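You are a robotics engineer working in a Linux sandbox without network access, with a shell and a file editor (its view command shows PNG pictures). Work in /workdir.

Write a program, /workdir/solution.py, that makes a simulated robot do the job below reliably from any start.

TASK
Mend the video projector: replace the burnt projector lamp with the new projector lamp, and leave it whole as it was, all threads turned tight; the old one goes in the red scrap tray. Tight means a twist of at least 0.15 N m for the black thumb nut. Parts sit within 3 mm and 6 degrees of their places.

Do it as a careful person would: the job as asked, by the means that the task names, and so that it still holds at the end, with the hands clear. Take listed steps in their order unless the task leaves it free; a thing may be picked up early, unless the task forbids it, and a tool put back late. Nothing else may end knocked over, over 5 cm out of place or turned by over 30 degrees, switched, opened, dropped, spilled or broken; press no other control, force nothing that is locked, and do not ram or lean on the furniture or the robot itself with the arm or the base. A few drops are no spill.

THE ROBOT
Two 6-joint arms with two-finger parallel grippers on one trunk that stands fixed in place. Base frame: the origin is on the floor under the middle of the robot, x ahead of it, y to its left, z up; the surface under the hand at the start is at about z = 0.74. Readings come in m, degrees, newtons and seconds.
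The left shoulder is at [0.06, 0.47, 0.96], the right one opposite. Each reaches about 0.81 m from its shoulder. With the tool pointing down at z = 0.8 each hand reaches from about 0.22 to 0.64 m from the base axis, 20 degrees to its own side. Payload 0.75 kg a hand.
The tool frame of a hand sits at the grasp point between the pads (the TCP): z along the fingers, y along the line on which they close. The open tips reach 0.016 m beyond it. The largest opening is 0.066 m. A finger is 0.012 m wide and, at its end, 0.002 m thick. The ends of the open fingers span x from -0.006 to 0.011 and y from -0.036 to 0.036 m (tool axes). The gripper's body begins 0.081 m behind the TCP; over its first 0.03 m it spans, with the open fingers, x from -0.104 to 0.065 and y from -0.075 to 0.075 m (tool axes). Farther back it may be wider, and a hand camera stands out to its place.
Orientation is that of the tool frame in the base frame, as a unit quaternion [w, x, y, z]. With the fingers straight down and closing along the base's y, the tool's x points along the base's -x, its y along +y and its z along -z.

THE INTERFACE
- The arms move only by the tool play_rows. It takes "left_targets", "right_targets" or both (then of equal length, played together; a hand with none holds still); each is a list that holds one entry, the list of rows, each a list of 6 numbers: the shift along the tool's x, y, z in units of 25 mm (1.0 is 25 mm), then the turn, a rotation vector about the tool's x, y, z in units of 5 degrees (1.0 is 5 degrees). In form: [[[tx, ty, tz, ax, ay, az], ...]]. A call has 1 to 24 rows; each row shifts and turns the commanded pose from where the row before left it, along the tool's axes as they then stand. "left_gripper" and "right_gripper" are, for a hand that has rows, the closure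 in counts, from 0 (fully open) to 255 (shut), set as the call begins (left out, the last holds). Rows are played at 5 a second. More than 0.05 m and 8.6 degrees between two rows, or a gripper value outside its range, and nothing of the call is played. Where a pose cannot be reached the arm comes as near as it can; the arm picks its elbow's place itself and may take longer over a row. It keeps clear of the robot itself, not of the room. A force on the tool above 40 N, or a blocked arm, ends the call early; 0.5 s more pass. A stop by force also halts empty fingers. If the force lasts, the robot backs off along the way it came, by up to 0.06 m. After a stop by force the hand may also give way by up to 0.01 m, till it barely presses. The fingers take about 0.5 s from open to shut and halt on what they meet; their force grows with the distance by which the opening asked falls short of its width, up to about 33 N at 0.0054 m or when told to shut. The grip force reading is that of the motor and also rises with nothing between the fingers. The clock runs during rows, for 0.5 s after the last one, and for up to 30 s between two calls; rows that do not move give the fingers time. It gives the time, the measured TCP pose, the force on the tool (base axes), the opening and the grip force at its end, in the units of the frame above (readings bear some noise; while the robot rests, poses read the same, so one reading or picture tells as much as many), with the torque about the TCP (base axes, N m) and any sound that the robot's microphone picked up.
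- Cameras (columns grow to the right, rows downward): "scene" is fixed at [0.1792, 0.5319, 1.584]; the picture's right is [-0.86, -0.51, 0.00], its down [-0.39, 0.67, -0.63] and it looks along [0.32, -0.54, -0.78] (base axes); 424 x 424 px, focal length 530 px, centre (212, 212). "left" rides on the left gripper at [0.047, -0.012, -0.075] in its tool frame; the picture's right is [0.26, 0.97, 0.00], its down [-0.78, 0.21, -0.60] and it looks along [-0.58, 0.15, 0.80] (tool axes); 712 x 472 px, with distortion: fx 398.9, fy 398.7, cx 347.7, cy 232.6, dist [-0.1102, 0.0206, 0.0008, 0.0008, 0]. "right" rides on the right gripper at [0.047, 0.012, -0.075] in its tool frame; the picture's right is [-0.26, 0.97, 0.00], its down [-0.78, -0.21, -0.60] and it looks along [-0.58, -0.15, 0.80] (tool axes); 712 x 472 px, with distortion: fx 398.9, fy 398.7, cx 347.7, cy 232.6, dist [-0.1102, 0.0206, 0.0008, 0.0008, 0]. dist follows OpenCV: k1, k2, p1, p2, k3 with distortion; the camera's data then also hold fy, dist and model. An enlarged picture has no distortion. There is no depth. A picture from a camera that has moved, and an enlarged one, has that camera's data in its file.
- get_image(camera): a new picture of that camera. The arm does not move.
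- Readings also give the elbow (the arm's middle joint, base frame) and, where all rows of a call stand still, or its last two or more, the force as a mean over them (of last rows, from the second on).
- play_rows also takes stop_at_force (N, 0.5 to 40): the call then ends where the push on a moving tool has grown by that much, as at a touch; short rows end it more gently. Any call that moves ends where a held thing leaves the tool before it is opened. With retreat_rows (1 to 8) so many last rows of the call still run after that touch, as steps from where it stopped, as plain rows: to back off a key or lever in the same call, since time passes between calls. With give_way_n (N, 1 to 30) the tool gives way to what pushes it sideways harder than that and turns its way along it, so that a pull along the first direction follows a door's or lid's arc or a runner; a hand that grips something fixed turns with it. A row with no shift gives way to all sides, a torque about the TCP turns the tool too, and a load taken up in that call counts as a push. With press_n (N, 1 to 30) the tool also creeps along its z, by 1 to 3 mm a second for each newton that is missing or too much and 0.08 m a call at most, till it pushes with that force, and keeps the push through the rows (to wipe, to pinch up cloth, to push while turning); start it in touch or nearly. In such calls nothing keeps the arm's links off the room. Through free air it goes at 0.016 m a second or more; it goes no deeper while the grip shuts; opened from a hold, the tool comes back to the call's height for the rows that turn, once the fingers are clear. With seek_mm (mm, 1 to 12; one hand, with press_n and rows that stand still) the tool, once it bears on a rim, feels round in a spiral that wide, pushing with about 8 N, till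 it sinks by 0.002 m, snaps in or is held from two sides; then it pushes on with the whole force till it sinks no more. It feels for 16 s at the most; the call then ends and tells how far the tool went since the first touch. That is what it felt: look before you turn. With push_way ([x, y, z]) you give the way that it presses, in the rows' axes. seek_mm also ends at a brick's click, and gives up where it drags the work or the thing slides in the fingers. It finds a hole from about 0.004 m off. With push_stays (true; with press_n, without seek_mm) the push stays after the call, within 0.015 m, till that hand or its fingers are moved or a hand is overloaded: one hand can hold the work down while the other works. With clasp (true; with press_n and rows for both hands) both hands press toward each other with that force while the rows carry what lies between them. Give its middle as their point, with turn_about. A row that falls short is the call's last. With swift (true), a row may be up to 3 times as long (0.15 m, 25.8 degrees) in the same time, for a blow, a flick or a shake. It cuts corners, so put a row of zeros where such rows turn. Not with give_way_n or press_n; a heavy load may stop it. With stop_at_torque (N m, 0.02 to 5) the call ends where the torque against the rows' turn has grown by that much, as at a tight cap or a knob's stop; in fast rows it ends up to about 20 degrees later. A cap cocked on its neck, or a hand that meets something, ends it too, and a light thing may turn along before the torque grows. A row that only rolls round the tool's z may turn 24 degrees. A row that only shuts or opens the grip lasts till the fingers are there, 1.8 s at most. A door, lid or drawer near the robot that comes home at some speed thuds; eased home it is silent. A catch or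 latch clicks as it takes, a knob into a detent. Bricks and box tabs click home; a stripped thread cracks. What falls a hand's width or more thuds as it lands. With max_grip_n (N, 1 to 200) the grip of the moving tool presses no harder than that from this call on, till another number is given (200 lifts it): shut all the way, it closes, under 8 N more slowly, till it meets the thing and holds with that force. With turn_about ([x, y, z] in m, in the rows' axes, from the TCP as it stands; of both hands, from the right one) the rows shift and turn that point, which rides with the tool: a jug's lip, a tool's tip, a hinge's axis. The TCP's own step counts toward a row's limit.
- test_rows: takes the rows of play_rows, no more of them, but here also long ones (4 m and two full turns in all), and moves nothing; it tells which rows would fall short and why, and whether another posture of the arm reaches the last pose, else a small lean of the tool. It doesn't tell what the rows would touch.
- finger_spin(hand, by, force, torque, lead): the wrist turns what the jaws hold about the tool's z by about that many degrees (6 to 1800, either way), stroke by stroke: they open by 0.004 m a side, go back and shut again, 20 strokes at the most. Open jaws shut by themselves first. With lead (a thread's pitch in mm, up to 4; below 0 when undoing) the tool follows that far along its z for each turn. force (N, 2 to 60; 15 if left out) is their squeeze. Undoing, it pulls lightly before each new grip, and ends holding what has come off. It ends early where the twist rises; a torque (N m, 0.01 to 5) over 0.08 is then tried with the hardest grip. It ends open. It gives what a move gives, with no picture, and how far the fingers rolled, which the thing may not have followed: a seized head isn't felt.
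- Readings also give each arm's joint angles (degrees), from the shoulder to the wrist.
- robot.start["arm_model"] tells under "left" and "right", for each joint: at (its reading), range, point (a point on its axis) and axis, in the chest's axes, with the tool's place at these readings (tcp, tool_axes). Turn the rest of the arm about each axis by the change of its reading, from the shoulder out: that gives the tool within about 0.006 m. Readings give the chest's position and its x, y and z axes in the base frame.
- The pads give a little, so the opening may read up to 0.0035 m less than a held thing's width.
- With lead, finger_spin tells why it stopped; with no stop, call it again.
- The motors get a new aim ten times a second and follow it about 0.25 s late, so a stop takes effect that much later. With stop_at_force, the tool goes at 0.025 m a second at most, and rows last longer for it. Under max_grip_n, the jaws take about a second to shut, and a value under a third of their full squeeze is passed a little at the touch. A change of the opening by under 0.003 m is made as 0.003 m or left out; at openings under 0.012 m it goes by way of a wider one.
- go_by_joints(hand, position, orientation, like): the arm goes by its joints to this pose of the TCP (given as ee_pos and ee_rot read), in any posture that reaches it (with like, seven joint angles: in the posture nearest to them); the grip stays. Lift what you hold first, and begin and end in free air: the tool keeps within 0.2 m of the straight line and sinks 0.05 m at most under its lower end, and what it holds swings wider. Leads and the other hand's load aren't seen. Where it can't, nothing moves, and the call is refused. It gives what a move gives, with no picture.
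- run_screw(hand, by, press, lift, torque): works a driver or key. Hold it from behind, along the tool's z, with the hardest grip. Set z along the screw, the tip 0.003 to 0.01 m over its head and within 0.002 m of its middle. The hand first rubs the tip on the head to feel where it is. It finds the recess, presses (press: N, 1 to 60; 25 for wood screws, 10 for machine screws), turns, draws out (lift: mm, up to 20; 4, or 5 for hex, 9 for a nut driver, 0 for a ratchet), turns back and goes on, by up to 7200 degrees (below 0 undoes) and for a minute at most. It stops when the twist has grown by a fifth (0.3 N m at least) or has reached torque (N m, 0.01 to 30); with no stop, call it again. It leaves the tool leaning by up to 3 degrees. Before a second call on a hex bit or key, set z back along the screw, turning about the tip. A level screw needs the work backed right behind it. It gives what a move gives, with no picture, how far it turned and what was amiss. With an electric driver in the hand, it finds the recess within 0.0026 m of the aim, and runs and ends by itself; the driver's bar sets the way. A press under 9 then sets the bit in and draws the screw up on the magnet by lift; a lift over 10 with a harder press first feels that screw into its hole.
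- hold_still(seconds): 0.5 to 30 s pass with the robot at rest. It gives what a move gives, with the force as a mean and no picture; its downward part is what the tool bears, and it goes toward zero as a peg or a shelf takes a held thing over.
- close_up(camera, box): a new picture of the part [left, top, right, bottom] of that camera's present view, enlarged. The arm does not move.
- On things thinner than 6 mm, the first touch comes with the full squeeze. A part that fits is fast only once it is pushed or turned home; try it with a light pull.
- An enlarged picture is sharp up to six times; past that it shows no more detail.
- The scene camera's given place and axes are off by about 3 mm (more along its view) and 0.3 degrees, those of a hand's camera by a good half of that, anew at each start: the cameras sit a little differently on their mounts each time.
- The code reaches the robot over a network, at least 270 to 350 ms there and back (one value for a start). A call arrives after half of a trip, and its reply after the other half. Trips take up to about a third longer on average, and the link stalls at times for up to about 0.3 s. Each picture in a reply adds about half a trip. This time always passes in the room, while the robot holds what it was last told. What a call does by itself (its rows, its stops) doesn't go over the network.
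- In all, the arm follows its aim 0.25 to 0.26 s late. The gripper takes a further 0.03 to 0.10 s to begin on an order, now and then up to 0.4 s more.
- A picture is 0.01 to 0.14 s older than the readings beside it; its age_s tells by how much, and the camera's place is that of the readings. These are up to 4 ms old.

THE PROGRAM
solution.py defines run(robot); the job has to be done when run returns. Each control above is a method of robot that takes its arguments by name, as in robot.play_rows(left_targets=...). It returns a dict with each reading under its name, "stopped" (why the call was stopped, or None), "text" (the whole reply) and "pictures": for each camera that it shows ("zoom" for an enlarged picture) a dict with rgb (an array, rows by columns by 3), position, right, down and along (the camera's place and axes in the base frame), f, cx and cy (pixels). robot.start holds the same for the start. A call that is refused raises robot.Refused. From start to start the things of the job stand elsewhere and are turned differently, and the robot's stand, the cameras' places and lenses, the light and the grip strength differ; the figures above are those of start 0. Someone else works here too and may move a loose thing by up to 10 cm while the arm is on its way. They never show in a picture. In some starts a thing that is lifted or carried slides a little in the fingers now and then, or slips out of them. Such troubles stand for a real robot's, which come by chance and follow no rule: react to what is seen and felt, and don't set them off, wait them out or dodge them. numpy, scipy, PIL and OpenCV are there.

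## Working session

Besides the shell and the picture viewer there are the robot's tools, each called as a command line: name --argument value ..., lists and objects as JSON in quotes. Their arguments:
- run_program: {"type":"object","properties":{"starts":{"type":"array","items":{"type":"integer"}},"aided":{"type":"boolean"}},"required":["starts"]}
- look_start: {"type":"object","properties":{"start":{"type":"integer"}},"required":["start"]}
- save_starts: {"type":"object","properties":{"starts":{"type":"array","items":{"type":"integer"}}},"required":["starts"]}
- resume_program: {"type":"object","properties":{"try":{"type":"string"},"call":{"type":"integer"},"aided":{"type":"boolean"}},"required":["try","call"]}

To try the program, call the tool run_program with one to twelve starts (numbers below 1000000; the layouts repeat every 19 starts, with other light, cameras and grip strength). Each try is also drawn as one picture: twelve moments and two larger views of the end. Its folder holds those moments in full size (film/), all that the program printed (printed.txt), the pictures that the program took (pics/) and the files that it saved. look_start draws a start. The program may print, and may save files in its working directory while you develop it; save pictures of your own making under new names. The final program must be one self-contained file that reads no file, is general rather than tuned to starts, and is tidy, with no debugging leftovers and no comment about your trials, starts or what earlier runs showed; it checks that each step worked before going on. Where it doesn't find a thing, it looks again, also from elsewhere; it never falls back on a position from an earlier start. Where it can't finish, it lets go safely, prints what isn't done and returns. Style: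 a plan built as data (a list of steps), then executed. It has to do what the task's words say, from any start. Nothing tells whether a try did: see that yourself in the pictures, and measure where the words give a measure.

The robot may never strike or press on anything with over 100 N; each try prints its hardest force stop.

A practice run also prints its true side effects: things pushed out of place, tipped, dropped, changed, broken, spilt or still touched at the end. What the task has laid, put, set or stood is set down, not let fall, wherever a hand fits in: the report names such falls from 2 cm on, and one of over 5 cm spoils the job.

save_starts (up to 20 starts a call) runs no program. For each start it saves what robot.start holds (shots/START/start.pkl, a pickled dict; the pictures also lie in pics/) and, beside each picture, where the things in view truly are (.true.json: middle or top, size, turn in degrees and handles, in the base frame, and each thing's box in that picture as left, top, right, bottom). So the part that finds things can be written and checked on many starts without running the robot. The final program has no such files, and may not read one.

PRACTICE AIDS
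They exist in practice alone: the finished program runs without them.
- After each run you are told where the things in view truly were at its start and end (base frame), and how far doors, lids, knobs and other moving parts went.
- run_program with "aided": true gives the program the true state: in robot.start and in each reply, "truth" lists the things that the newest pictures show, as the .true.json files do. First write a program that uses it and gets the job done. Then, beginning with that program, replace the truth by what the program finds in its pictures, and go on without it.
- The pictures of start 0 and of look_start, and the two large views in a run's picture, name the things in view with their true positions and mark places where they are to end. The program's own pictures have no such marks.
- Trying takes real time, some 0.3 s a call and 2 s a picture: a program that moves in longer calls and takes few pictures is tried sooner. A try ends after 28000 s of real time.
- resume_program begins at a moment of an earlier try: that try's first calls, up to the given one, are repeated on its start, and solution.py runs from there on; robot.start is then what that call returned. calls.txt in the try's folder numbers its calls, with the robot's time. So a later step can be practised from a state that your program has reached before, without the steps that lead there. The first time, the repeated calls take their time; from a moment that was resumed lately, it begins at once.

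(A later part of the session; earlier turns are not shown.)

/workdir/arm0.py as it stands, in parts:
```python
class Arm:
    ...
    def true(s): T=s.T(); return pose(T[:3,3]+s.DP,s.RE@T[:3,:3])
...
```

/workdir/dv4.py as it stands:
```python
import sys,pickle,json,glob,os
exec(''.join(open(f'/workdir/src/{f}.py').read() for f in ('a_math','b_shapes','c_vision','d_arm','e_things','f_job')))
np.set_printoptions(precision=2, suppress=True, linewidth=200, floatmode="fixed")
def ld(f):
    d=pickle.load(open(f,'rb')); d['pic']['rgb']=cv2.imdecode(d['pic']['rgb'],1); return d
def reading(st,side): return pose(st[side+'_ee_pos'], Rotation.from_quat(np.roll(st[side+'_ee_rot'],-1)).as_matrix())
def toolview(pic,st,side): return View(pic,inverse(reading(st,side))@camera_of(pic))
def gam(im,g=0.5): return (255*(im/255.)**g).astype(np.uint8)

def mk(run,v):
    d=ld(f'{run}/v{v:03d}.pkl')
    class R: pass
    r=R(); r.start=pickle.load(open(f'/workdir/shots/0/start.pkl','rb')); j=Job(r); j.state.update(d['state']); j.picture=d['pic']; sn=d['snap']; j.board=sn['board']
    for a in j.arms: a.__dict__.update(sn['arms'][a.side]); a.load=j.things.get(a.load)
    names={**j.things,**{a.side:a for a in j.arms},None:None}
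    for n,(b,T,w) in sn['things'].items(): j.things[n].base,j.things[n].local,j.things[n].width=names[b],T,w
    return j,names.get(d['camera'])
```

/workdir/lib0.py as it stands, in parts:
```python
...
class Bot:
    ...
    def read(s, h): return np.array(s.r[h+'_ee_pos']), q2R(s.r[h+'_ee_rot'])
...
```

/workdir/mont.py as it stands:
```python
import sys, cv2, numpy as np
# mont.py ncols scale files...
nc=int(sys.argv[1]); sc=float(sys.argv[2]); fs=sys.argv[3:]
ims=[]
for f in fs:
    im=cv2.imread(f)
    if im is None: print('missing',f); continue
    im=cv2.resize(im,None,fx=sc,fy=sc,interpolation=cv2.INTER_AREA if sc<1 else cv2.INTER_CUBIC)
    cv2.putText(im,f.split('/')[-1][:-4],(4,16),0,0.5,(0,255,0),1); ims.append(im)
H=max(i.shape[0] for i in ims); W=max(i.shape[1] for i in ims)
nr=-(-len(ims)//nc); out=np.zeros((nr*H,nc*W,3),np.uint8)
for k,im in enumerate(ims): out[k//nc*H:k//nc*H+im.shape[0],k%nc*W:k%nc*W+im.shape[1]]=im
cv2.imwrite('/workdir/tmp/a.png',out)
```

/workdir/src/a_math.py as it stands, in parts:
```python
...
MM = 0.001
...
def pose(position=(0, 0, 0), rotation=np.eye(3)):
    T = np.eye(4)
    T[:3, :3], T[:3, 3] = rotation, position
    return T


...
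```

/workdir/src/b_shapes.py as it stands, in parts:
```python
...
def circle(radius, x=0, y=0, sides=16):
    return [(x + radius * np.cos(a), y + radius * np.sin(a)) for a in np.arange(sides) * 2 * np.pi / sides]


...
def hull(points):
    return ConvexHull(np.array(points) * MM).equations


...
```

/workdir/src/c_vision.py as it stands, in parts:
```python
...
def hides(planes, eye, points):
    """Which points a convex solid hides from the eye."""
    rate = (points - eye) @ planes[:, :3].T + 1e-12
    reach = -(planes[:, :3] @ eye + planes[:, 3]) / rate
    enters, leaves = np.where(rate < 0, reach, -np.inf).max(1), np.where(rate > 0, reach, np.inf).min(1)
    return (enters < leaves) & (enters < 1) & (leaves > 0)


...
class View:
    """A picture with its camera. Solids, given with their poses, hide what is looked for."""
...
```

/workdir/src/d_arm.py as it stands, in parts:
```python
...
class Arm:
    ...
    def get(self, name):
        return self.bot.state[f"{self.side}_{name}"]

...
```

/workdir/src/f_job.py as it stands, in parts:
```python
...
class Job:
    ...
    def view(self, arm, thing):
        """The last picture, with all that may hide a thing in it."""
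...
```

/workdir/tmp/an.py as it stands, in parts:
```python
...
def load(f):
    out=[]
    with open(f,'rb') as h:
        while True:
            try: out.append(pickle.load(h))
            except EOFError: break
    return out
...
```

```bash
cd /workdir; ls runs | tail -20; ls runs/019_*/ | head -40; cat runs/019_*9/log.txt 2>/dev/null | head -300
```

```text
014_start18
014_start2
014_start4
014_start5
014_start8
015_start0
015_start1
016_start1
017_start0
017_start18
017_start3
017_start5
017_start6
017_start9
019_start0
019_start18
019_start3
019_start5
019_start6
019_start9
runs/019_start0/:
calls.txt
ck0.pkl
ck1.pkl
ck2.pkl
ck3.pkl
ck4.pkl
ck5.pkl
ck6.pkl
ck7.pkl
film
film.png
log.txt
pics
printed.txt
solution.py
trace.pkl
trace.txt
v001.pkl
v002.jpg
v002.pkl
v003.jpg
v003.pkl
v004.jpg
v004.pkl
v005.jpg
v005.pkl
v006.jpg
v006.pkl
v007.jpg
v007.pkl
v008.jpg
v008.pkl
v009.jpg
v009.pkl
v010.jpg
v010.pkl
v011.jpg
v011.pkl
v012.jpg
   0.0 ===== 0 survey []
   8.4 v002 sight l new lamp 0.09/19 0.11/11 FAIL err [0.0 0.0 0.0][0.0 0.0 0.0] moved [0.0 0.0] 0.0
  12.0 v003 sight l new lamp 0.11/24 0.83/184 OK err [0.0 0.0 2.1][ 4.4 -0.3  0.0] moved [-37.4  23.3] 70.6
  17.8 v004 sight r tray 0.40/50 0.67/83 OK err [ 0.0  0.0 -3.0][ 2.3  3.2 -0.0] moved [ 9.1 -4.0] -0.8
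  17.8 ===== 1 undo ['right nut']
  17.8   grip right nut ('right', 3, 0)
  21.3 v005 sight r cover 0.82/193 0.81/190 OK err [-1.2 -1.5  3.1][1.4 3.4 1.0] moved [0.0 0.0] -0.0
  29.1   settle True 2 [-0.1 -0.8 -4.0][-0.3  0.2 -0.0]
  35.6   sink 4 [ 0.2 -0.2  0.5][ 0.7  0.1 -0.3] F [3.2, 3.5, 2.2]
  35.6 v006 sight r cover 0.79/104 0.75/99 OK err [-1.2 -1.5  2.8][1.3 4.3 1.0] moved [-0.3 -0.7] 0.5
  41.5   stroke -326 [-0.5  0.1 -0.7][ 0.5  1.5 -0.9] w 0.0225 M -0.09
  45.9 v007 sight r cover 0.80/97 0.77/95 OK err [-1.2 -1.5  2.9][1.2 4.3 1.0] moved [-0.4  0.0] 0.2
  50.5   settle True 3 [-0.3  0.5  1.7][ 0.2 -0.1  0.1]
  56.0   stroke -326 [1.7 1.6 2.5][ 0.7 -0.7 -0.9] w 0.0225 M -0.03
  60.3 v008 sight r cover 0.79/110 0.78/109 OK err [-1.2 -1.5  3.8][0.7 4.0 1.0] moved [-0.2 -0.2] 0.3
  65.0   settle True 3 [ 0.9 -1.1  2.1][-0.0 -0.2 -0.1]
  70.0   stroke -326 [-0.6  0.3  0.3][ 0.0 -0.1 -1.2] w 0.0225 M -0.09
  74.3 v009 sight r cover 0.84/100 0.82/98 OK err [-1.2 -1.5  3.1][0.8 4.0 1.0] moved [-0.0  0.0] 0.1
  76.4   settle True 1 [-0.9 -0.9  0.2][-0.2 -0.1 -0.3]
  81.6   stroke -326 [-1.0 -0.3  0.5][-0.2 -0.1 -1.0] w 0.0225 M -0.11
  85.8 v010 sight r cover 0.80/105 0.84/110 OK err [-1.2 -1.5  3.0][0.9 3.9 1.0] moved [0.3 0.2] -0.4
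  91.8   stroke -326 [0.2 0.5 0.5][ 0.2 -0.4 -0.8] w 0.0225 M -0.08
  96.1 v011 sight r cover 0.79/108 0.82/113 OK err [-1.2 -1.5  2.9][0.8 3.8 1.0] moved [ 0.1 -0.3] 0.1
 100.7   settle True 3 [-0.4 -1.1  1.2][ 0.0  0.2 -0.2]
 105.8   stroke -326 [-0.8 -0.2 -0.0][ 0.3  0.4 -0.7] w 0.0225 M -0.09
 110.1 v012 sight r cover 0.79/95 0.84/102 OK err [-1.2 -1.5  3.1][0.8 3.7 1.0] moved [-0.8 -0.1] -0.1
 117.3   settle True 5 [ 0.4 -1.5 -2.4][-0.3  0.1  0.0]
 122.6   stroke -326 [-0.4  0.2 -1.6][ 0.1  0.4 -0.1] w 0.0225 M -0.06
 126.9 v013 sight r cover 0.84/107 0.85/108 OK err [-1.2 -1.5  3.1][0.8 3.8 1.0] moved [0.8 0.1] -0.2
 132.9   stroke -326 [-0.9 -0.2  1.0][ 0.3  0.2 -0.1] w 0.0233 M -0.05
 138.1 ===== 2 lay_aside ['right nut']
 138.1   grip right nut ('right', 3, 0)
 143.9 v014 sight r cover 0.75/178 0.77/181 OK err [-1.2 -1.5  2.6][1.4 3.5 1.0] moved [0.7 1.1] -0.5
 147.9   settle True 1 [-0.9  0.0  2.3][0.2 0.4 0.5]
 152.9   sink 3 [-0.2 -0.1  1.1][-0.6  0.3  0.1] F [-2.5, -3.0, 0.5]
 157.1 v015 load right nut 0.57/24 OK change [ 1.7  0.1 -0.3][-0.4  3.4  0.0]
 157.1   spot right nut [-180.0 -165.0]
 165.0 v016 load right nut 0.67/28 OK change [-0.5  0.3  0.1][-0.3 -3.0  0.0]
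 166.9   settle True 1 [-1.6  0.9  5.6][ 0.9 -0.5 -0.6]
 173.3   sink 4 [0.5 0.6 2.1][ 0.3 -1.1  0.2] F [-0.8, -1.7, 7.4]
 178.5 ===== 3 undo ['left nut']
 178.5   grip left nut ('left', 0, 0)
 189.5 v017 sight l cover 0.79/173 0.78/170 OK err [ 1.4  4.1 -2.0][ 4.3 -2.6 -6.2] moved [0.0 0.0] -0.0
 191.4 v018 sight l cover 0.70/164 0.73/172 OK err [ 1.4  4.1 -2.8][ 4.2 -2.5 -6.2] moved [0.3 0.2] -0.2
 200.4   sink 2 [-0.3  0.9  0.4][0.8 0.2 0.2] F [1.8, -2.0, 2.3]
 200.4 v019 sight l cover 0.77/138 0.73/130 OK err [ 1.4  4.1 -2.2][ 4.7 -2.7 -6.2] moved [ 1.1 -0.3] 0.6
 203.8   settle True 2 [-0.8  0.5 -1.2][ 1.0  0.1 -0.2]
 208.9   stroke -327 [ 0.0 -0.1 -1.6][ 0.8 -0.1 -0.8] w 0.0229 M -0.1
 213.2 v020 sight l cover 0.80/136 0.74/127 OK err [ 1.4  4.1 -2.3][ 4.8 -2.5 -6.2] moved [-0.3 -0.1] 0.4
 217.9   settle True 3 [-1.0  0.9 -1.1][ 0.2  0.0 -0.3]
 223.3   stroke -326 [ 0.4  1.0 -0.5][ 0.3 -0.2 -0.7] w 0.0223 M -0.1
 227.6 v021 sight l cover 0.74/141 0.73/139 OK err [ 1.4  4.1 -2.3][ 4.7 -2.7 -6.2] moved [-0.7  0.6] -0.1
 236.2   settle False 6 [-0.1 -1.2  2.5][-0.5  0.1  0.1]
 241.5   stroke -326 [ 1.5 -0.5  2.1][-0.7 -0.0 -0.5] w 0.0225 M -0.14
 245.8 v022 sight l cover 0.73/138 0.74/139 OK err [ 1.4  4.1 -2.7][ 4.7 -2.7 -6.2] moved [ 0.3 -0.4] 0.1
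 251.7   settle True 4 [-0.6 -1.5 -1.0][ 0.0  0.1 -0.2]
 256.8   stroke -326 [ 0.8  0.7 -1.6][-0.0  0.3 -0.8] w 0.0233 M -0.08
 261.1 v023 sight l cover 0.82/146 0.80/141 OK err [ 1.4  4.1 -2.6][ 4.6 -2.6 -6.2] moved [0.5 0.3] 0.0
 268.4   settle True 5 [-0.6 -1.2 -2.1][ 0.1  0.0 -0.2]
 273.6   stroke -326 [ 0.8 -0.7 -0.6][-0.5 -0.3 -1.1] w 0.0239 M -0.09
 278.0 v024 sight l cover 0.71/143 0.73/146 OK err [ 1.4  4.1 -2.5][ 4.8 -2.7 -6.2] moved [-0.3 -0.2] 0.1
 283.9   stroke -326 [ 1.4 -1.0  2.4][-0.4 -0.6 -1.2] w 0.0231 M -0.06
 288.2 v025 sight l cover 0.72/146 0.74/151 OK err [ 1.4  4.1 -2.7][ 4.7 -2.8 -6.2] moved [-0.2  0.0] -0.2
 295.4   settle True 5 [-0.7  0.4 -1.7][0.5 0.4 0.3]
 300.5   stroke -326 [ 1.1  0.0 -1.5][ 0.1  0.2 -0.2] w 0.0223 M -0.1
 304.8 v026 sight l cover 0.69/130 0.75/141 OK err [ 1.4  4.1 -2.5][ 4.6 -2.7 -6.2] moved [0.0 0.1] 0.1
 310.8   stroke -326 [ 1.2 -0.5 -2.2][-0.1  0.3 -0.1] w 0.0225 M -0.04
 315.9 ===== 4 lay_aside ['left nut']
 315.9   grip left nut ('left', 0, 0)
 321.5 v027 sight l cover 0.76/167 0.76/168 OK err [ 1.4  4.1 -3.5][ 4.1 -2.5 -6.2] moved [-1.1 -0.6] -0.8
 329.4   settle True 4 [-0.5  1.4 -2.3][ 0.3  0.4 -0.0]
 338.8   sink 6 [0.1 0.5 0.7][-0.7 -0.4  0.0] F [1.2, 0.1, 1.1]
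 343.0 v028 load left nut 0.77/36 OK change [-0.3 -0.1 -0.8][ 0.2  0.1 -0.0]
 343.0   spot left nut [-180.0  165.0]
 350.1 v029 load left nut 0.70/30 OK change [-1.4  0.1 -0.3][-0.4  2.5  0.0]
 356.0   settle True 4 [ 0.9  1.7 -0.5][-0.2  0.0  0.1]
 363.3   sink 5 [ 1.4 -0.4 -0.2][-0.4  0.3 -0.1] F [-1.8, 2.0, 9.5]
 368.2 ===== 5 lay_aside ['cover']
 368.2   grip cover ('left', 12, 0)
 374.5 v030 sight l cover 0.81/246 0.83/252 OK err [ 1.4  4.1 -0.4][ 4.8 -3.2 -6.2] moved [-0.2  1.6] -1.0
 379.8   settle True 2 [-0.9 -0.1  0.0][-0.1  0.1  0.1]
 386.7   sink 4 [-1.3  1.4 -1.7][-0.1  0.2  0.3] F [-7.5, 8.0, 0.0]
 390.9 v031 load cover 0.69/132 OK change [-1.7  0.1 -1.7][-0.2 -0.1 -0.8]
 390.9   spot cover [-150.0  285.0]
 398.6 v032 load cover 0.75/144 OK change [0.1 0.0 0.0][-0.0  0.1  0.1]
 404.4   settle True 4 [ 0.4 -0.3 -1.7][-0.0 -0.4 -0.2]
 410.4   sink 4 [ 0.8 -1.6  0.0][-0.1 -0.1 -0.2] F [-5.4, 1.7, 16.0]
 415.5 ===== 6 lay_aside ['bar']
 415.5   grip bar ('left', 9, 0)
 422.6 v033 sight l projector 0.65/138 0.69/147 OK err [ 1.4  4.1 -1.0][ 4.6 -3.3 -6.2] moved [ 1.3 -0.4] 0.3
 429.2   settle True 3 [-1.8 -0.2 -3.3][0.4 0.2 0.3]
 439.5   sink 7 [ 0.5 -0.6  0.4][-0.2 -0.9 -0.1] F [5.6, -7.0, 3.5]
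 444.1 v034 load bar 0.59/67 OK change [-0.6  0.7  1.8][-1.1  1.4 -1.1]
 444.1   spot bar [-180.0   30.0]
 450.4 v035 load bar 0.68/77 OK change [ 0.6 -0.8 -1.8][ 0.9 -3.1  0.4]
 453.9   settle True 2 [0.6 0.2 0.8][ 0.1 -0.1 -0.1]
 461.2   sink 5 [ 0.5 -0.8  2.6][ 0.0  0.3 -0.0] F [-0.7, 0.2, 9.3]
 466.2 ===== 7 scrap ['old lamp']
 466.2   grip old lamp ('right', 0, 90)
 466.2   grip old lamp ('right', 12, 90)
 480.3 v036 sight r projector 0.65/233 0.67/240 OK err [-1.2 -1.5  3.3][1.4 3.0 1.0] moved [-1.7 -1.1] 0.7
 486.9   settle True 3 [ 0.9  0.1 -0.6][-0.1 -0.1 -0.0]
 495.2   sink 5 [-1.7 -0.5  0.9][0.3 0.4 0.5] F [-6.9, -7.6, 0.0]
 500.4 v037 load old lamp 0.57/48 OK change [-1.2  0.8  0.2][-0.2 -0.2  0.2]
 506.1 v038 sight r tray 0.74/14 0.65/13 FAIL err [-1.2 -1.5  3.3][1.4 3.0 1.0] moved [0.0 0.0] 0.0
 509.9 v039 sight r tray 0.62/18 0.79/26 FAIL err [-1.2 -1.5  3.3][1.4 3.0 1.0] moved [0.0 0.0] 0.0
 512.6 v040 sight r tray 0.00/0 0.00/0 FAIL err [-1.2 -1.5  3.3][1.4 3.0 1.0] moved [0.0 0.0] 0.0
 515.5 v041 sight r tray 0.81/30 0.76/28 OK err [-1.2 -1.5  3.3][1.4 3.0 1.0] moved [-0.2  1.3] 1.2
 521.0 v042 load old lamp 0.63/55 OK change [ 0.2 -1.5  1.9][ 0.7  0.1 -0.4]
 525.5   settle True 3 [-0.9 -1.3 -1.3][-0.0  0.2 -0.2]
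 538.5   sink 8 [ 1.1  0.8 -0.5][ 0.2  0.3 -0.6] F [-1.2, 0.0, 7.8]
 543.4 ===== 8 fit ['new lamp']
 543.4   grip new lamp ('left', 3, -90)
 543.4   grip new lamp ('left', 3, -90)
 554.1 v043 sight l new lamp 0.72/146 0.74/150 OK err [ 1.4  4.1 -1.0][ 4.7 -1.0 -6.3] moved [-2.7 -2.7] -5.0
 556.0 v044 sight l new lamp 0.76/150 0.73/144 OK err [ 1.4  4.1 -0.5][ 4.9 -1.1 -6.3] moved [-0.0  0.6] 0.0
 560.0   settle True 1 [-1.5 -1.3  0.2][-0.2  0.0 -0.3]
 564.8   sink 3 [-1.2 -1.0  1.1][-0.3  0.0  0.2] F [0.6, -0.8, 2.5]
 568.6 v045 load new lamp 0.63/91 OK change [-1.3  1.5 -0.1][-1.1 -0.0 -0.3]
 576.7 v046 sight l projector 0.66/86 0.67/88 OK err [ 1.4  4.1 -2.7][ 4.1 -2.9 -6.2] moved [-0.4  2.1] -1.2
 578.7 v047 sight l projector 0.54/62 0.63/73 OK err [ 1.4  4.1 -3.2][ 4.1 -3.0 -6.2] moved [ 1.8 -1.8] -0.5
 578.7 v047 load new lamp 0.57/83 OK change [-0.0 -0.3  0.1][0.2 0.0 0.1]
 584.4   settle True 3 [-0.7  0.7 -2.4][0.2 0.2 0.0]
 584.4 v048 load new lamp 0.52/71 OK change [ 0.3 -1.5 -1.0][ 1.4  0.2 -0.3]
 584.4 v048 sight l projector 0.45/61 0.50/68 OK err [ 1.4  4.1 -4.3][ 4.0 -3.4 -6.2] moved [0.5 1.1] 1.0
 593.3   settle False 6 [0.1 0.3 3.7][-0.1 -0.1  0.0]
 609.5   sink 10 [-0.3 -1.1  0.3][-0.1  0.2  0.2] F [1.1, -2.6, 7.9]
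 614.7 ===== 9 fit ['bar']
 614.7   grip bar ('left', 9, 0)
 614.7   grip bar ('left', 9, 0)
 623.5 v049 sight l bar 0.67/105 0.63/99 OK err [ 1.4  4.1 -2.4][ 3.5 -2.6 -6.2] moved [-1.6  0.6] -0.1
 628.8   settle True 2 [-1.2  1.1 -0.7][ 0.5  0.3 -0.1]
 634.9   sink 4 [-1.0  0.4 -1.0][0.7 0.6 0.1] F [-1.1, 2.6, 1.6]
 640.0 v050 load bar 0.68/72 OK change [-3.0 -0.1  0.1][ 0.3 -3.4 -0.4]
 647.2 v051 sight l projector 0.69/162 0.69/164 OK err [ 1.4  4.1 -0.3][ 4.3 -3.3 -6.2] moved [ 0.4 -0.7] -0.7
 647.2 v051 load bar 0.64/65 OK change [-0.7  1.0  2.4][-1.2  3.4 -0.4]
 651.0   settle True 2 [-1.4 -1.1 -0.5][ 0.0 -0.0 -0.2]
 651.0 v052 load bar 0.60/63 OK change [ 0.8 -1.0 -2.1][ 1.0 -1.1  0.4]
 651.0 v052 sight l projector 0.72/153 0.73/154 OK err [ 1.4  4.1 -1.3][ 4.7 -3.3 -6.2] moved [-0.6  0.3] 0.7
 655.7   settle True 3 [ 0.2 -0.1  2.4][-0.0  0.1 -0.1]
 668.2   sink 8 [ 1.4 -0.7  0.5][-0.0  0.3  0.5] F [0.7, -2.3, 8.0]
 673.5 ===== 10 fit ['cover']
 673.5   grip cover ('left', 12, 0)
 673.5   grip cover ('left', 12, 0)
 678.6 v053 sight l cover 0.84/252 0.85/254 OK err [ 1.4  4.1 -2.2][ 4.6 -1.1 -6.3] moved [-0.1  1.5] -1.1
 680.6 v054 sight l cover 0.82/238 0.80/234 OK err [ 1.4  4.1 -0.2][ 4.6 -1.5 -6.2] moved [-1.1  0.9] -0.0
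 685.8   settle True 2 [-0.5  1.0 -1.2][-0.1  0.1 -0.1]
 690.5   sink 3 [-0.8 -0.7 -0.1][0.3 0.6 1.0] F [-1.4, 0.8, 1.9]
 694.3 v055 load cover 0.75/144 OK change [-3.4  0.1 -0.2][-0.2 -1.3  0.0]
 702.6 v056 sight l projector 0.97/31 1.00/33 OK err [1.4 4.1 0.5][ 4.8 -2.6 -6.2] moved [-4.5  1.4] -1.2
 702.6 v056 load cover 0.73/139 OK change [ 0.0 -0.0  0.0][ 0.0  0.0 -0.0]
 708.1   settle True 3 [ 0.5 -0.2 -2.0][ 0.2 -0.1  0.2]
 708.1 v057 load cover 0.79/151 OK change [-0.0 -0.1 -0.0][ 0.1 -0.1 -0.1]
 708.1 v057 sight l projector 0.73/58 0.80/63 OK err [1.4 4.1 0.2][ 4.7 -2.7 -6.2] moved [ 2.2 -0.3] 0.9
 717.0   settle False 6 [ 1.2 -1.0  0.9][ 0.1 -0.0 -0.2]
 730.4   sink 10 [2.0 0.4 0.7][ 0.2 -0.1  0.0] F [3.5, -4.2, 9.2]
 735.5 ===== 11 fit ['right nut']
 735.5   grip right nut ('right', 3, 0)
 735.5   grip right nut ('right', 3, 0)
 744.9 v058 sight r right nut 0.68/53 0.72/56 OK err [-1.2 -1.5  0.9][2.3 1.3 1.1] moved [4.4 2.3] 0.0
 746.8 v059 sight r right nut 0.77/60 0.74/58 OK err [-1.2 -1.5  1.6][3.5 0.5 1.1] moved [1.7 0.7] -0.1
 750.7   settle True 1 [1.0 1.2 2.7][-0.2 -0.1 -0.1]
 757.1   sink 4 [ 0.0 -0.8 -0.8][-1.1  0.5 -0.1] F [-1.9, -2.5, 1.4]
 762.5 v060 load right nut 0.57/26 OK change [ 3.1  0.2 -1.0][ 0.1 -1.7 -0.0]
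 762.5   grip right nut ('right', 6, 0)
 762.5   spot right nut [-180.0 -165.0]
 764.4 v061 load right nut 0.59/27 OK change [-0.4 -0.0  0.4][ 0.2 -1.3  0.0]
 766.3   settle True 1 [-2.8 -0.5  2.6][ 0.3  0.2 -0.3]
 775.1   sink 6 [ 0.3  1.5 -1.1][ 0.1 -0.8  0.2] F [-2.5, -4.9, 11.4]
 780.0   grip right nut ('right', 6, 0)
 781.2 v062 sight r right nut 0.77/60 0.73/57 OK err [-1.2 -1.5  0.4][ 3.5 -0.8  1.1] moved [2.5 4.0] 0.0
 785.1   settle True 1 [-0.4 -1.5 -3.3][ 0.2 -0.5 -0.5]
 791.4   sink 4 [-0.4  0.1  0.0][ 0.0 -0.1 -0.2] F [-1.7, -1.9, 0.9]
 795.5 v063 load right nut 0.63/32 OK change [3.8 0.2 6.6][-0.3 -2.3  0.0]
 803.2 v064 sight r cover 0.58/79 0.53/72 OK err [-1.2 -1.5  2.1][3.8 1.9 1.1] moved [ 3.5 -0.3] 0.7
 805.1 v065 sight r cover 0.58/81 0.65/91 OK err [-1.2 -1.5  1.2][3.5 2.1 1.0] moved [ 0.6 -0.4] -0.1
 805.1 v065 load right nut 0.70/37 OK change [-0.7 -0.1  0.7][ 0.2 -3.2 -0.0]
 814.1   settle False 6 [-1.9 -2.0 -8.1][-0.2  0.3  0.0]
 814.1 v066 load right nut 0.68/36 OK change [-0.1 -0.0  0.2][-0.0 -0.6  0.0]
 814.1 v066 sight r cover 0.59/69 0.66/77 OK err [-1.2 -1.5  1.4][3.5 2.5 1.0] moved [-1.0 -0.0] 0.1
 822.8   settle False 6 [0.6 1.6 9.9][ 1.2 -1.2  0.0]
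 832.5   sink 7 [ 2.7 -1.0  4.6][ 1.7 -2.2  0.3] F [6.5, 8.5, 8.3]
 834.3 v067 load right nut 0.66/35 OK change [ 0.1  0.0 -0.2][0.0 0.4 0.0]
 834.3 v067 sight r cover 0.63/77 0.64/79 OK err [-1.2 -1.5  1.9][3.5 2.6 1.0] moved [-0.3  0.2] 0.1
 843.2   settle False 6 [-0.9 -2.9 -2.8][-0.0  0.1  0.1]
 852.3   sink 7 [0.3 0.4 3.4][ 1.4 -0.4 -0.1] F [7.0, 7.6, 6.7]
 862.0   settle False 6 [ 0.1 -2.1  9.2][ 0.4 -0.8 -0.3]
 862.0 v068 load right nut 0.60/32 OK change [-0.3  0.1  0.3][-0.4 -0.9  0.0]
 862.0 v068 sight r cover 0.66/88 0.65/87 OK err [-1.2 -1.5  1.8][3.3 2.7 1.0] moved [0.5 0.5] -0.2
 870.5   settle False 6 [ 0.6  0.4 -1.7][ 1.1 -0.8 -0.0]
 878.7   sink 6 [-1.2 -0.8 -1.7][ 0.5 -0.7 -0.0] F [7.8, 6.2, 7.6]
 883.5 ===== 12 tighten ['right nut']
 883.5   grip right nut ('right', 6, 0)
 884.8 v069 sight r cover 0.71/174 0.71/174 OK err [-1.2 -1.5  1.4][1.8 3.1 1.0] moved [-1.5 -2.1] 0.3
 891.4   settle True 1 [ 0.4 -0.6 -2.6][-0.6 -0.3  0.2]
 897.8   sink 4 [ 0.2 -0.1 -0.9][ 0.1 -0.3 -0.2] F [0.7, -1.2, 1.1]
 897.8 v070 sight r cover 0.77/144 0.81/152 OK err [-1.2 -1.5  2.6][1.4 3.5 1.0] moved [-0.5 -0.8] 0.4
 903.6   stroke 326 [-0.8  1.0 -0.2][-0.4  0.2  0.7] w 0.0225 M 0.07
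 907.9 v071 sight r cover 0.75/133 0.71/126 OK err [-1.2 -1.5  2.9][1.4 3.4 1.0] moved [ 0.1 -0.1] -0.3
 914.5   stroke 326 [-0.6  0.3 -2.4][-0.6  0.4  0.7] w 0.0225 M 0.09
 918.8 v072 sight r cover 0.73/130 0.75/132 OK err [-1.2 -1.5  2.7][1.4 3.4 1.0] moved [0.2 0.1] -0.1
 925.2   stroke 326 [-1.2 -0.5 -2.7][-0.9  0.6  0.7] w 0.0225 M 0.04
 929.7 v073 sight r cover 0.76/137 0.77/138 OK err [-1.2 -1.5  2.8][1.3 3.4 1.0] moved [-0.5 -0.0] 0.4
 935.9   stroke 326 [-0.4  1.3 -2.1][-0.5  0.3  0.8] w 0.0225 M 0.09
 940.2 v074 sight r cover 0.78/140 0.79/142 OK err [-1.2 -1.5  2.7][1.5 3.4 1.0] moved [ 0.6 -0.3] -0.4
 946.9   stroke 326 [-0.7  1.4  0.8][-0.6  0.2  0.8] w 0.0225 M 0.08
 951.2 v075 sight r cover 0.77/137 0.75/134 OK err [-1.2 -1.5  2.7][1.5 3.3 1.0] moved [-0.6  0.3] 0.2
 957.9   stroke 326 [-1.3 -1.7 -2.0][-1.0  0.8 -0.0] w 0.0225 M 0.09
 962.2 v076 sight r cover 0.81/143 0.81/143 OK err [-1.2 -1.5  2.9][1.5 3.3 1.0] moved [-0.0 -0.1] -0.0
 976.7   !! play_rows stopped in row 18 (right hand): the torque grew by the amount asked; the commanded pose is now the measured one [] 
 976.7   stroke 285 [-0.4  0.1 -0.2][-0.7  0.5 -0.0] w 0.0229 M -0.16
 981.8 ===== 13 fit ['left nut']
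 981.8   grip left nut ('left', 0, 0)
 981.8   grip left nut ('left', 0, 0)
 990.9 v077 sight l left nut 0.71/55 0.62/48 OK err [ 1.4  4.1 -4.0][ 3.7 -4.2 -6.1] moved [ 0.6 -1.7] 0.1
 992.7 v078 sight l left nut 0.73/57 0.68/53 OK err [ 1.4  4.1 -4.6][ 2.3 -5.9 -6.0] moved [ 1.2 -1.6] 0.2
 994.5 v079 sight l left nut 0.81/63 0.71/55 OK err [ 1.4  4.1 -4.6][ 1.0 -6.5 -5.9] moved [-0.0 -1.6] -0.3
 998.5   settle True 1 [-0.1  1.9 -0.5][0.3 0.2 0.4]
1003.3   sink 3 [ 0.2  0.3 -0.3][0.1 0.3 0.3] F [-2.0, 2.6, 1.1]
1007.4 v080 load left nut 0.71/34 OK change [ 4.1 -0.0  0.9][ 0.2 -1.0 -0.0]
1015.1 v081 sight l cover 0.61/79 0.65/84 OK err [ 1.4  4.1 -3.2][ 1.9 -3.7 -6.0] moved [0.4 0.6] -1.2
1017.1 v082 sight l cover 0.63/78 0.59/73 OK err [ 1.4  4.1 -3.7][ 2.0 -3.3 -6.0] moved [ 1.2 -2.2] 0.4
1017.1 v082 load left nut 0.71/34 OK change [-1.1 -0.0  1.1][-0.1 -4.2 -0.0]
1020.6   settle True 2 [-0.2 -2.2  0.4][ 0.1  0.1 -0.1]
1020.6 v083 load left nut 0.62/30 OK change [ 0.0  0.2 -0.1][-0.1  0.0  0.0]
1020.6 v083 sight l cover 0.54/70 0.62/80 OK err [ 1.4  4.1 -3.3][ 2.0 -2.8 -6.0] moved [0.5 0.1] -0.3
1027.9   settle True 5 [-0.2 -0.4  0.2][-0.3  0.1 -0.3]
1037.1   sink 7 [ 1.6 -1.1  4.3][-0.9 -0.8 -0.2] F [8.0, -8.3, 7.6]
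1044.0   settle True 4 [ 0.3 -1.6 -2.6][-0.5 -0.1  0.2]
1044.0 v084 load left nut 0.73/35 OK change [ 0.1 -0.1 -0.0][0.3 0.4 0.0]
1044.0 v084 sight l cover 0.66/85 0.66/85 OK err [ 1.4  4.1 -3.4][ 1.9 -2.4 -6.0] moved [-0.5 -0.1] 0.3
1052.8   settle False 6 [-0.7  1.3  4.3][ 0.4 -0.3  0.1]
1063.9   sink 8 [-0.4  0.7  2.9][-0.4 -0.8 -0.2] F [6.7, -6.1, 7.3]
1069.0 ===== 14 tighten ['left nut']
1069.0   grip left nut ('left', 0, 0)
1070.1 v085 sight l cover 0.75/173 0.76/177 OK err [ 1.4  4.1 -6.5][ 4.2 -2.1 -6.1] moved [0.4 0.6] 0.4
1072.0 v086 sight l cover 0.78/189 0.78/189 OK err [ 1.4  4.1 -4.2][ 4.0 -2.7 -6.1] moved [-0.7  1.2] 0.1
1081.0   settle True 3 [-0.4  0.5  0.5][0.3 0.1 0.2]
1086.2   sink 3 [ 0.1  0.9 -1.9][0.3 0.5 0.2] F [2.5, -2.0, 1.0]
1086.2 v087 sight l cover 0.85/112 0.84/110 OK err [ 1.4  4.1 -2.5][ 4.7 -2.4 -6.1] moved [0.9 0.1] 0.6
1092.1   stroke 325 [-1.3  1.4 -1.3][1.4 0.9 1.5] w 0.0239 M 0.15
1096.4 v088 sight l cover 0.81/103 0.85/109 OK err [ 1.4  4.1 -2.5][ 4.8 -2.5 -6.1] moved [-0.4  0.3] -0.6
1099.6   settle True 2 [-1.3 -0.1 -0.7][-0.1  0.2 -0.1]
1104.9   stroke 326 [-1.5  1.4  0.1][0.1 0.4 0.8] w 0.0233 M 0.08
1109.3 v089 sight l cover 0.84/111 0.83/109 OK err [ 1.4  4.1 -2.3][ 4.9 -2.5 -6.1] moved [0.2 0.0] 0.5
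1115.2   stroke 326 [-0.3  0.7  3.5][-0.2  0.2  0.7] w 0.0223 M 0.1
1119.7 v090 sight l cover 0.81/108 0.83/111 OK err [ 1.4  4.1 -2.7][ 4.8 -2.5 -6.1] moved [-0.2  0.1] -0.0
1128.2   settle False 6 [ 0.7 -1.0  1.2][-0.6 -0.3  0.0]
1133.4   stroke 326 [ 1.2 -0.5  1.8][-0.7 -0.3  0.5] w 0.0225 M 0.07
1137.9 v091 sight l cover 0.85/115 0.85/116 OK err [ 1.4  4.1 -2.8][ 5.0 -2.6 -6.1] moved [0.1 0.0] 0.1
1141.1   settle True 2 [ 0.1 -1.3  2.4][-0.4 -0.5  0.4]
1147.4   stroke 326 [ 2.2 -0.7  2.9][-0.5 -0.8  1.7] w 0.0225 M 0.11
1151.7 v092 sight l cover 0.83/117 0.85/120 OK err [ 1.4  4.1 -2.8][ 5.0 -2.6 -6.1] moved [-0.4  0.1] -0.2
1160.2   settle False 6 [-1.0  1.6 -1.6][ 0.6  0.4 -0.4]
1165.4   stroke 326 [-1.2  1.2 -1.7][ 0.7  0.3 -0.1] w 0.0235 M 0.15
1169.7 v093 sight l cover 0.76/99 0.85/110 OK err [ 1.4  4.1 -1.6][ 4.9 -2.7 -6.1] moved [0.1 0.4] 0.0
1171.7   settle True 1 [-0.5 -1.2 -0.4][ 0.2 -0.2 -0.8]
1186.7   stroke 326 [ 6.4 -3.8 -0.6][-0.9 -1.3  0.7] w 0.0212 M 0.35
1191.1 v094 sight l cover 0.84/108 0.86/111 OK err [ 1.4  4.1 -2.7][ 5.0 -2.6 -6.1] moved [ 0.3 -0.4] -0.1
1193.0   settle True 1 [-1.1  0.5 -2.1][ 0.5  0.4 -0.7]
1196.0   !! play_rows stopped in row 9 (left hand): the torque grew by the amount asked; the commanded pose is now the measured one [] 
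1196.0   stroke 13 [ 0.1 -2.4 -1.7][ 0.1 -0.2  0.0] w 0.0225 M -0.26
1201.0 ===== 15 withdraw []
1206.2 DONE
```

View /workdir/runs/019_start9/film.png

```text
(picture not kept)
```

```bash
cd /workdir; R=runs/019_start9; python3 mont.py 3 0.75 $R/v006.jpg $R/v015.jpg $R/v038.jpg $R/v048.jpg $R/v052.jpg $R/v057.jpg $R/v059.jpg $R/v066.jpg $R/v084.jpg; cat $R/printed.txt | tail -30
```

```text
(no output)
```

View /workdir/tmp/a.png

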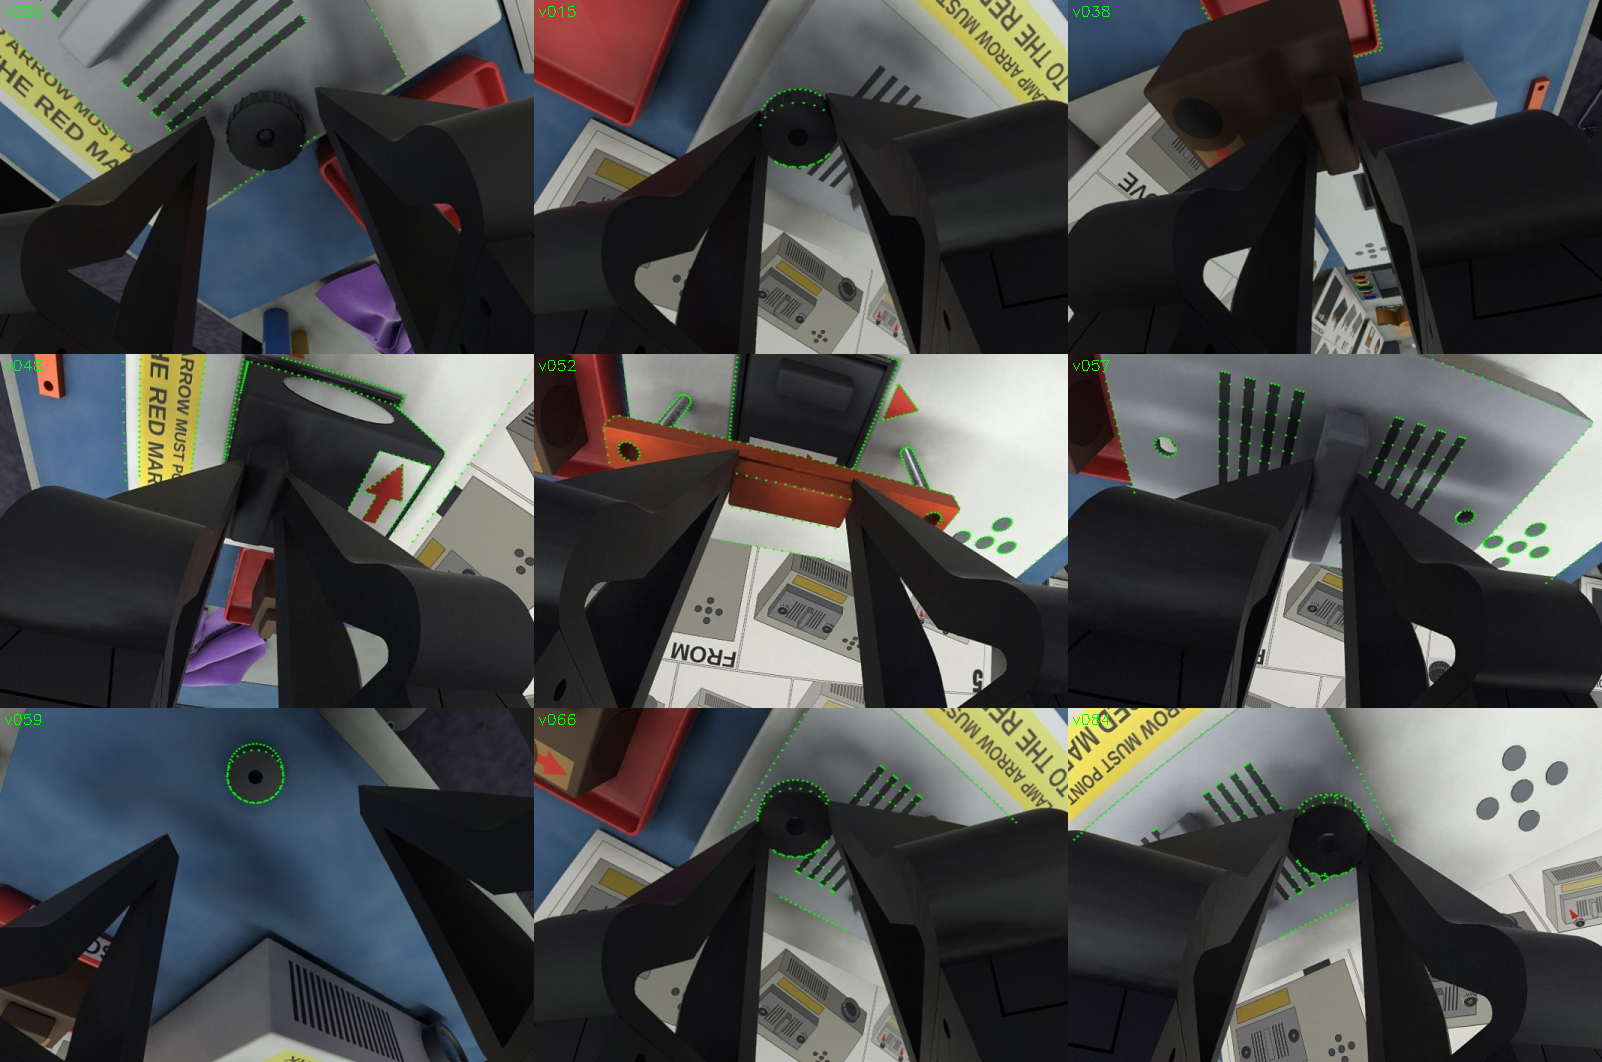

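```bash
cd /workdir; cat > tmp/occ.py <<'E'
exec(open('dv4.py').read())
def parts(w):
    h=w/MM/2-1
    finger=[(8, 0, 17), (8, 3.5, 17), (-3, 0, 20), (-3, 3.5, 20), (15, 0, -20), (16, 19, -20),(22, 0, -45), (22, 32, -45), (-23, 0, -42), (-23, 32, -42)]
    base=[(X+x,y,Zc+z) for x,z in circle(R,sides=12) for y in (Y0,Y1)]+[(x,y,-75) for x in (-30,25) for y in (Y0,Y1)]
    return [np.array([(x,s*(y+h),z) for x,y,z in p]) for p in (finger,base) for s in(-1,1)]
X,Zc,R,Y0,Y1=map(float,sys.argv[1:6])
fs=[]
for k,(run,v) in enumerate([('019_start9',6),('019_start9',15),('019_start9',38),('019_start9',48),('019_start9',52),('019_start9',59)]):
    j,a=mk('runs/'+run,v); view=View(j.picture,a.mount); im=gam(j.picture['rgb'],0.45)[:,:,::-1].copy()
    uv=np.stack(np.meshgrid(np.arange(0,712,4.),np.arange(0,472,4.)),-1).reshape(-1,2)
    fl=cv2.undistortPoints(((uv-view.centre)/view.focal)[:,None],np.eye(3),view.dist)[:,0]
    P=view.eye+np.c_[fl,np.ones(len(fl))]@view.pose[:3,:3].T*0.5
    for i,p in enumerate(parts(a.get('grip_width'))):
        m=hides(hull(p),view.eye,P).reshape(118,178).astype(np.uint8)
        for c in cv2.findContours(m,cv2.RETR_LIST,cv2.CHAIN_APPROX_NONE)[0]: cv2.polylines(im,[c*4],True,(0,255,0) if i<2 else (0,0,255),1)
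    cv2.imwrite(f'tmp/o{k}.png',im); fs.append(f'tmp/o{k}.png')
os.system('python3 mont.py 3 0.7 '+' '.join(fs))
E
python3 tmp/occ.py 3 -45 20 8 55
```

```text
(no output)
```

View /workdir/tmp/a.png

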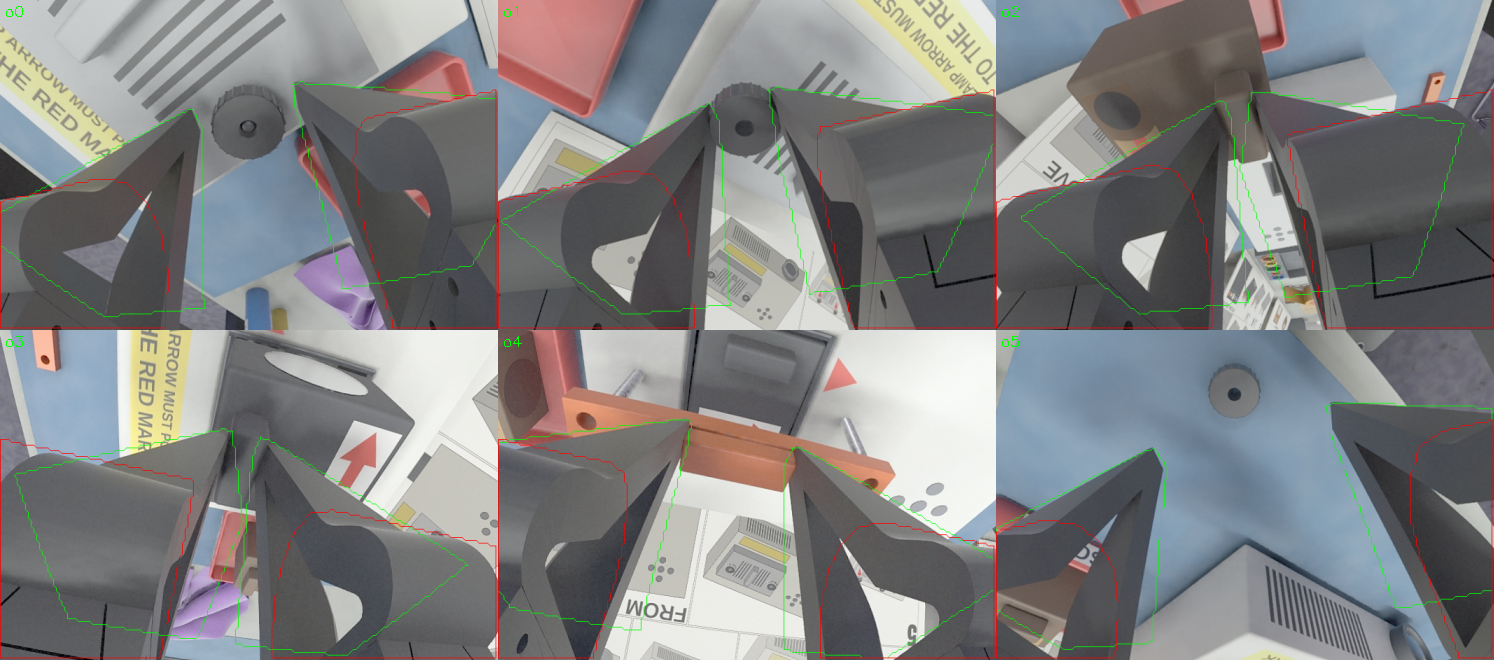

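```bash
cd /workdir; cat > tmp/c.py <<'E'
exec(open('dv4.py').read())
fs=[]
for k,v in enumerate([64,65,81,82,56,14]):
    j,a=mk('runs/019_start9',v); im=gam(j.picture['rgb'],0.6)[:,:,::-1].copy()
    cv2.imwrite(f'tmp/o{k}.png',im); fs.append(f'tmp/o{k}.png')
os.system('python3 mont.py 3 0.7 '+' '.join(fs))
E
python3 tmp/c.py; python3 -c "
import json; d=json.load(open('shots/9/pics/000_scene.true.json')); print([t for t in d['things'] if 'nut' in t['name'] or 'cover' in t['name']])"
```

```text
[{'name': 'grey lamp cover', 'centre': [0.447, 0.015, 0.848], 'size': [0.144, 0.096, 0.036], 'yaw': -90.0, 'tilt': 0, 'foot_top_z': [0.83, 0.866], 'box': [176, 154, 252, 220]}, {'name': 'black thumb nut', 'centre': [0.447, 0.071, 0.858], 'size': [0.025, 0.025, 0.014], 'yaw': -90.0, 'tilt': 0, 'foot_top_z': [0.851, 0.865], 'box': [186, 189, 198, 201]}, {'name': 'black thumb nut', 'centre': [0.447, -0.041, 0.858], 'size': [0.025, 0.025, 0.014], 'yaw': -90.0, 'tilt': 0, 'foot_top_z': [0.851, 0.865], 'box': [230, 166, 241, 178]}]
```

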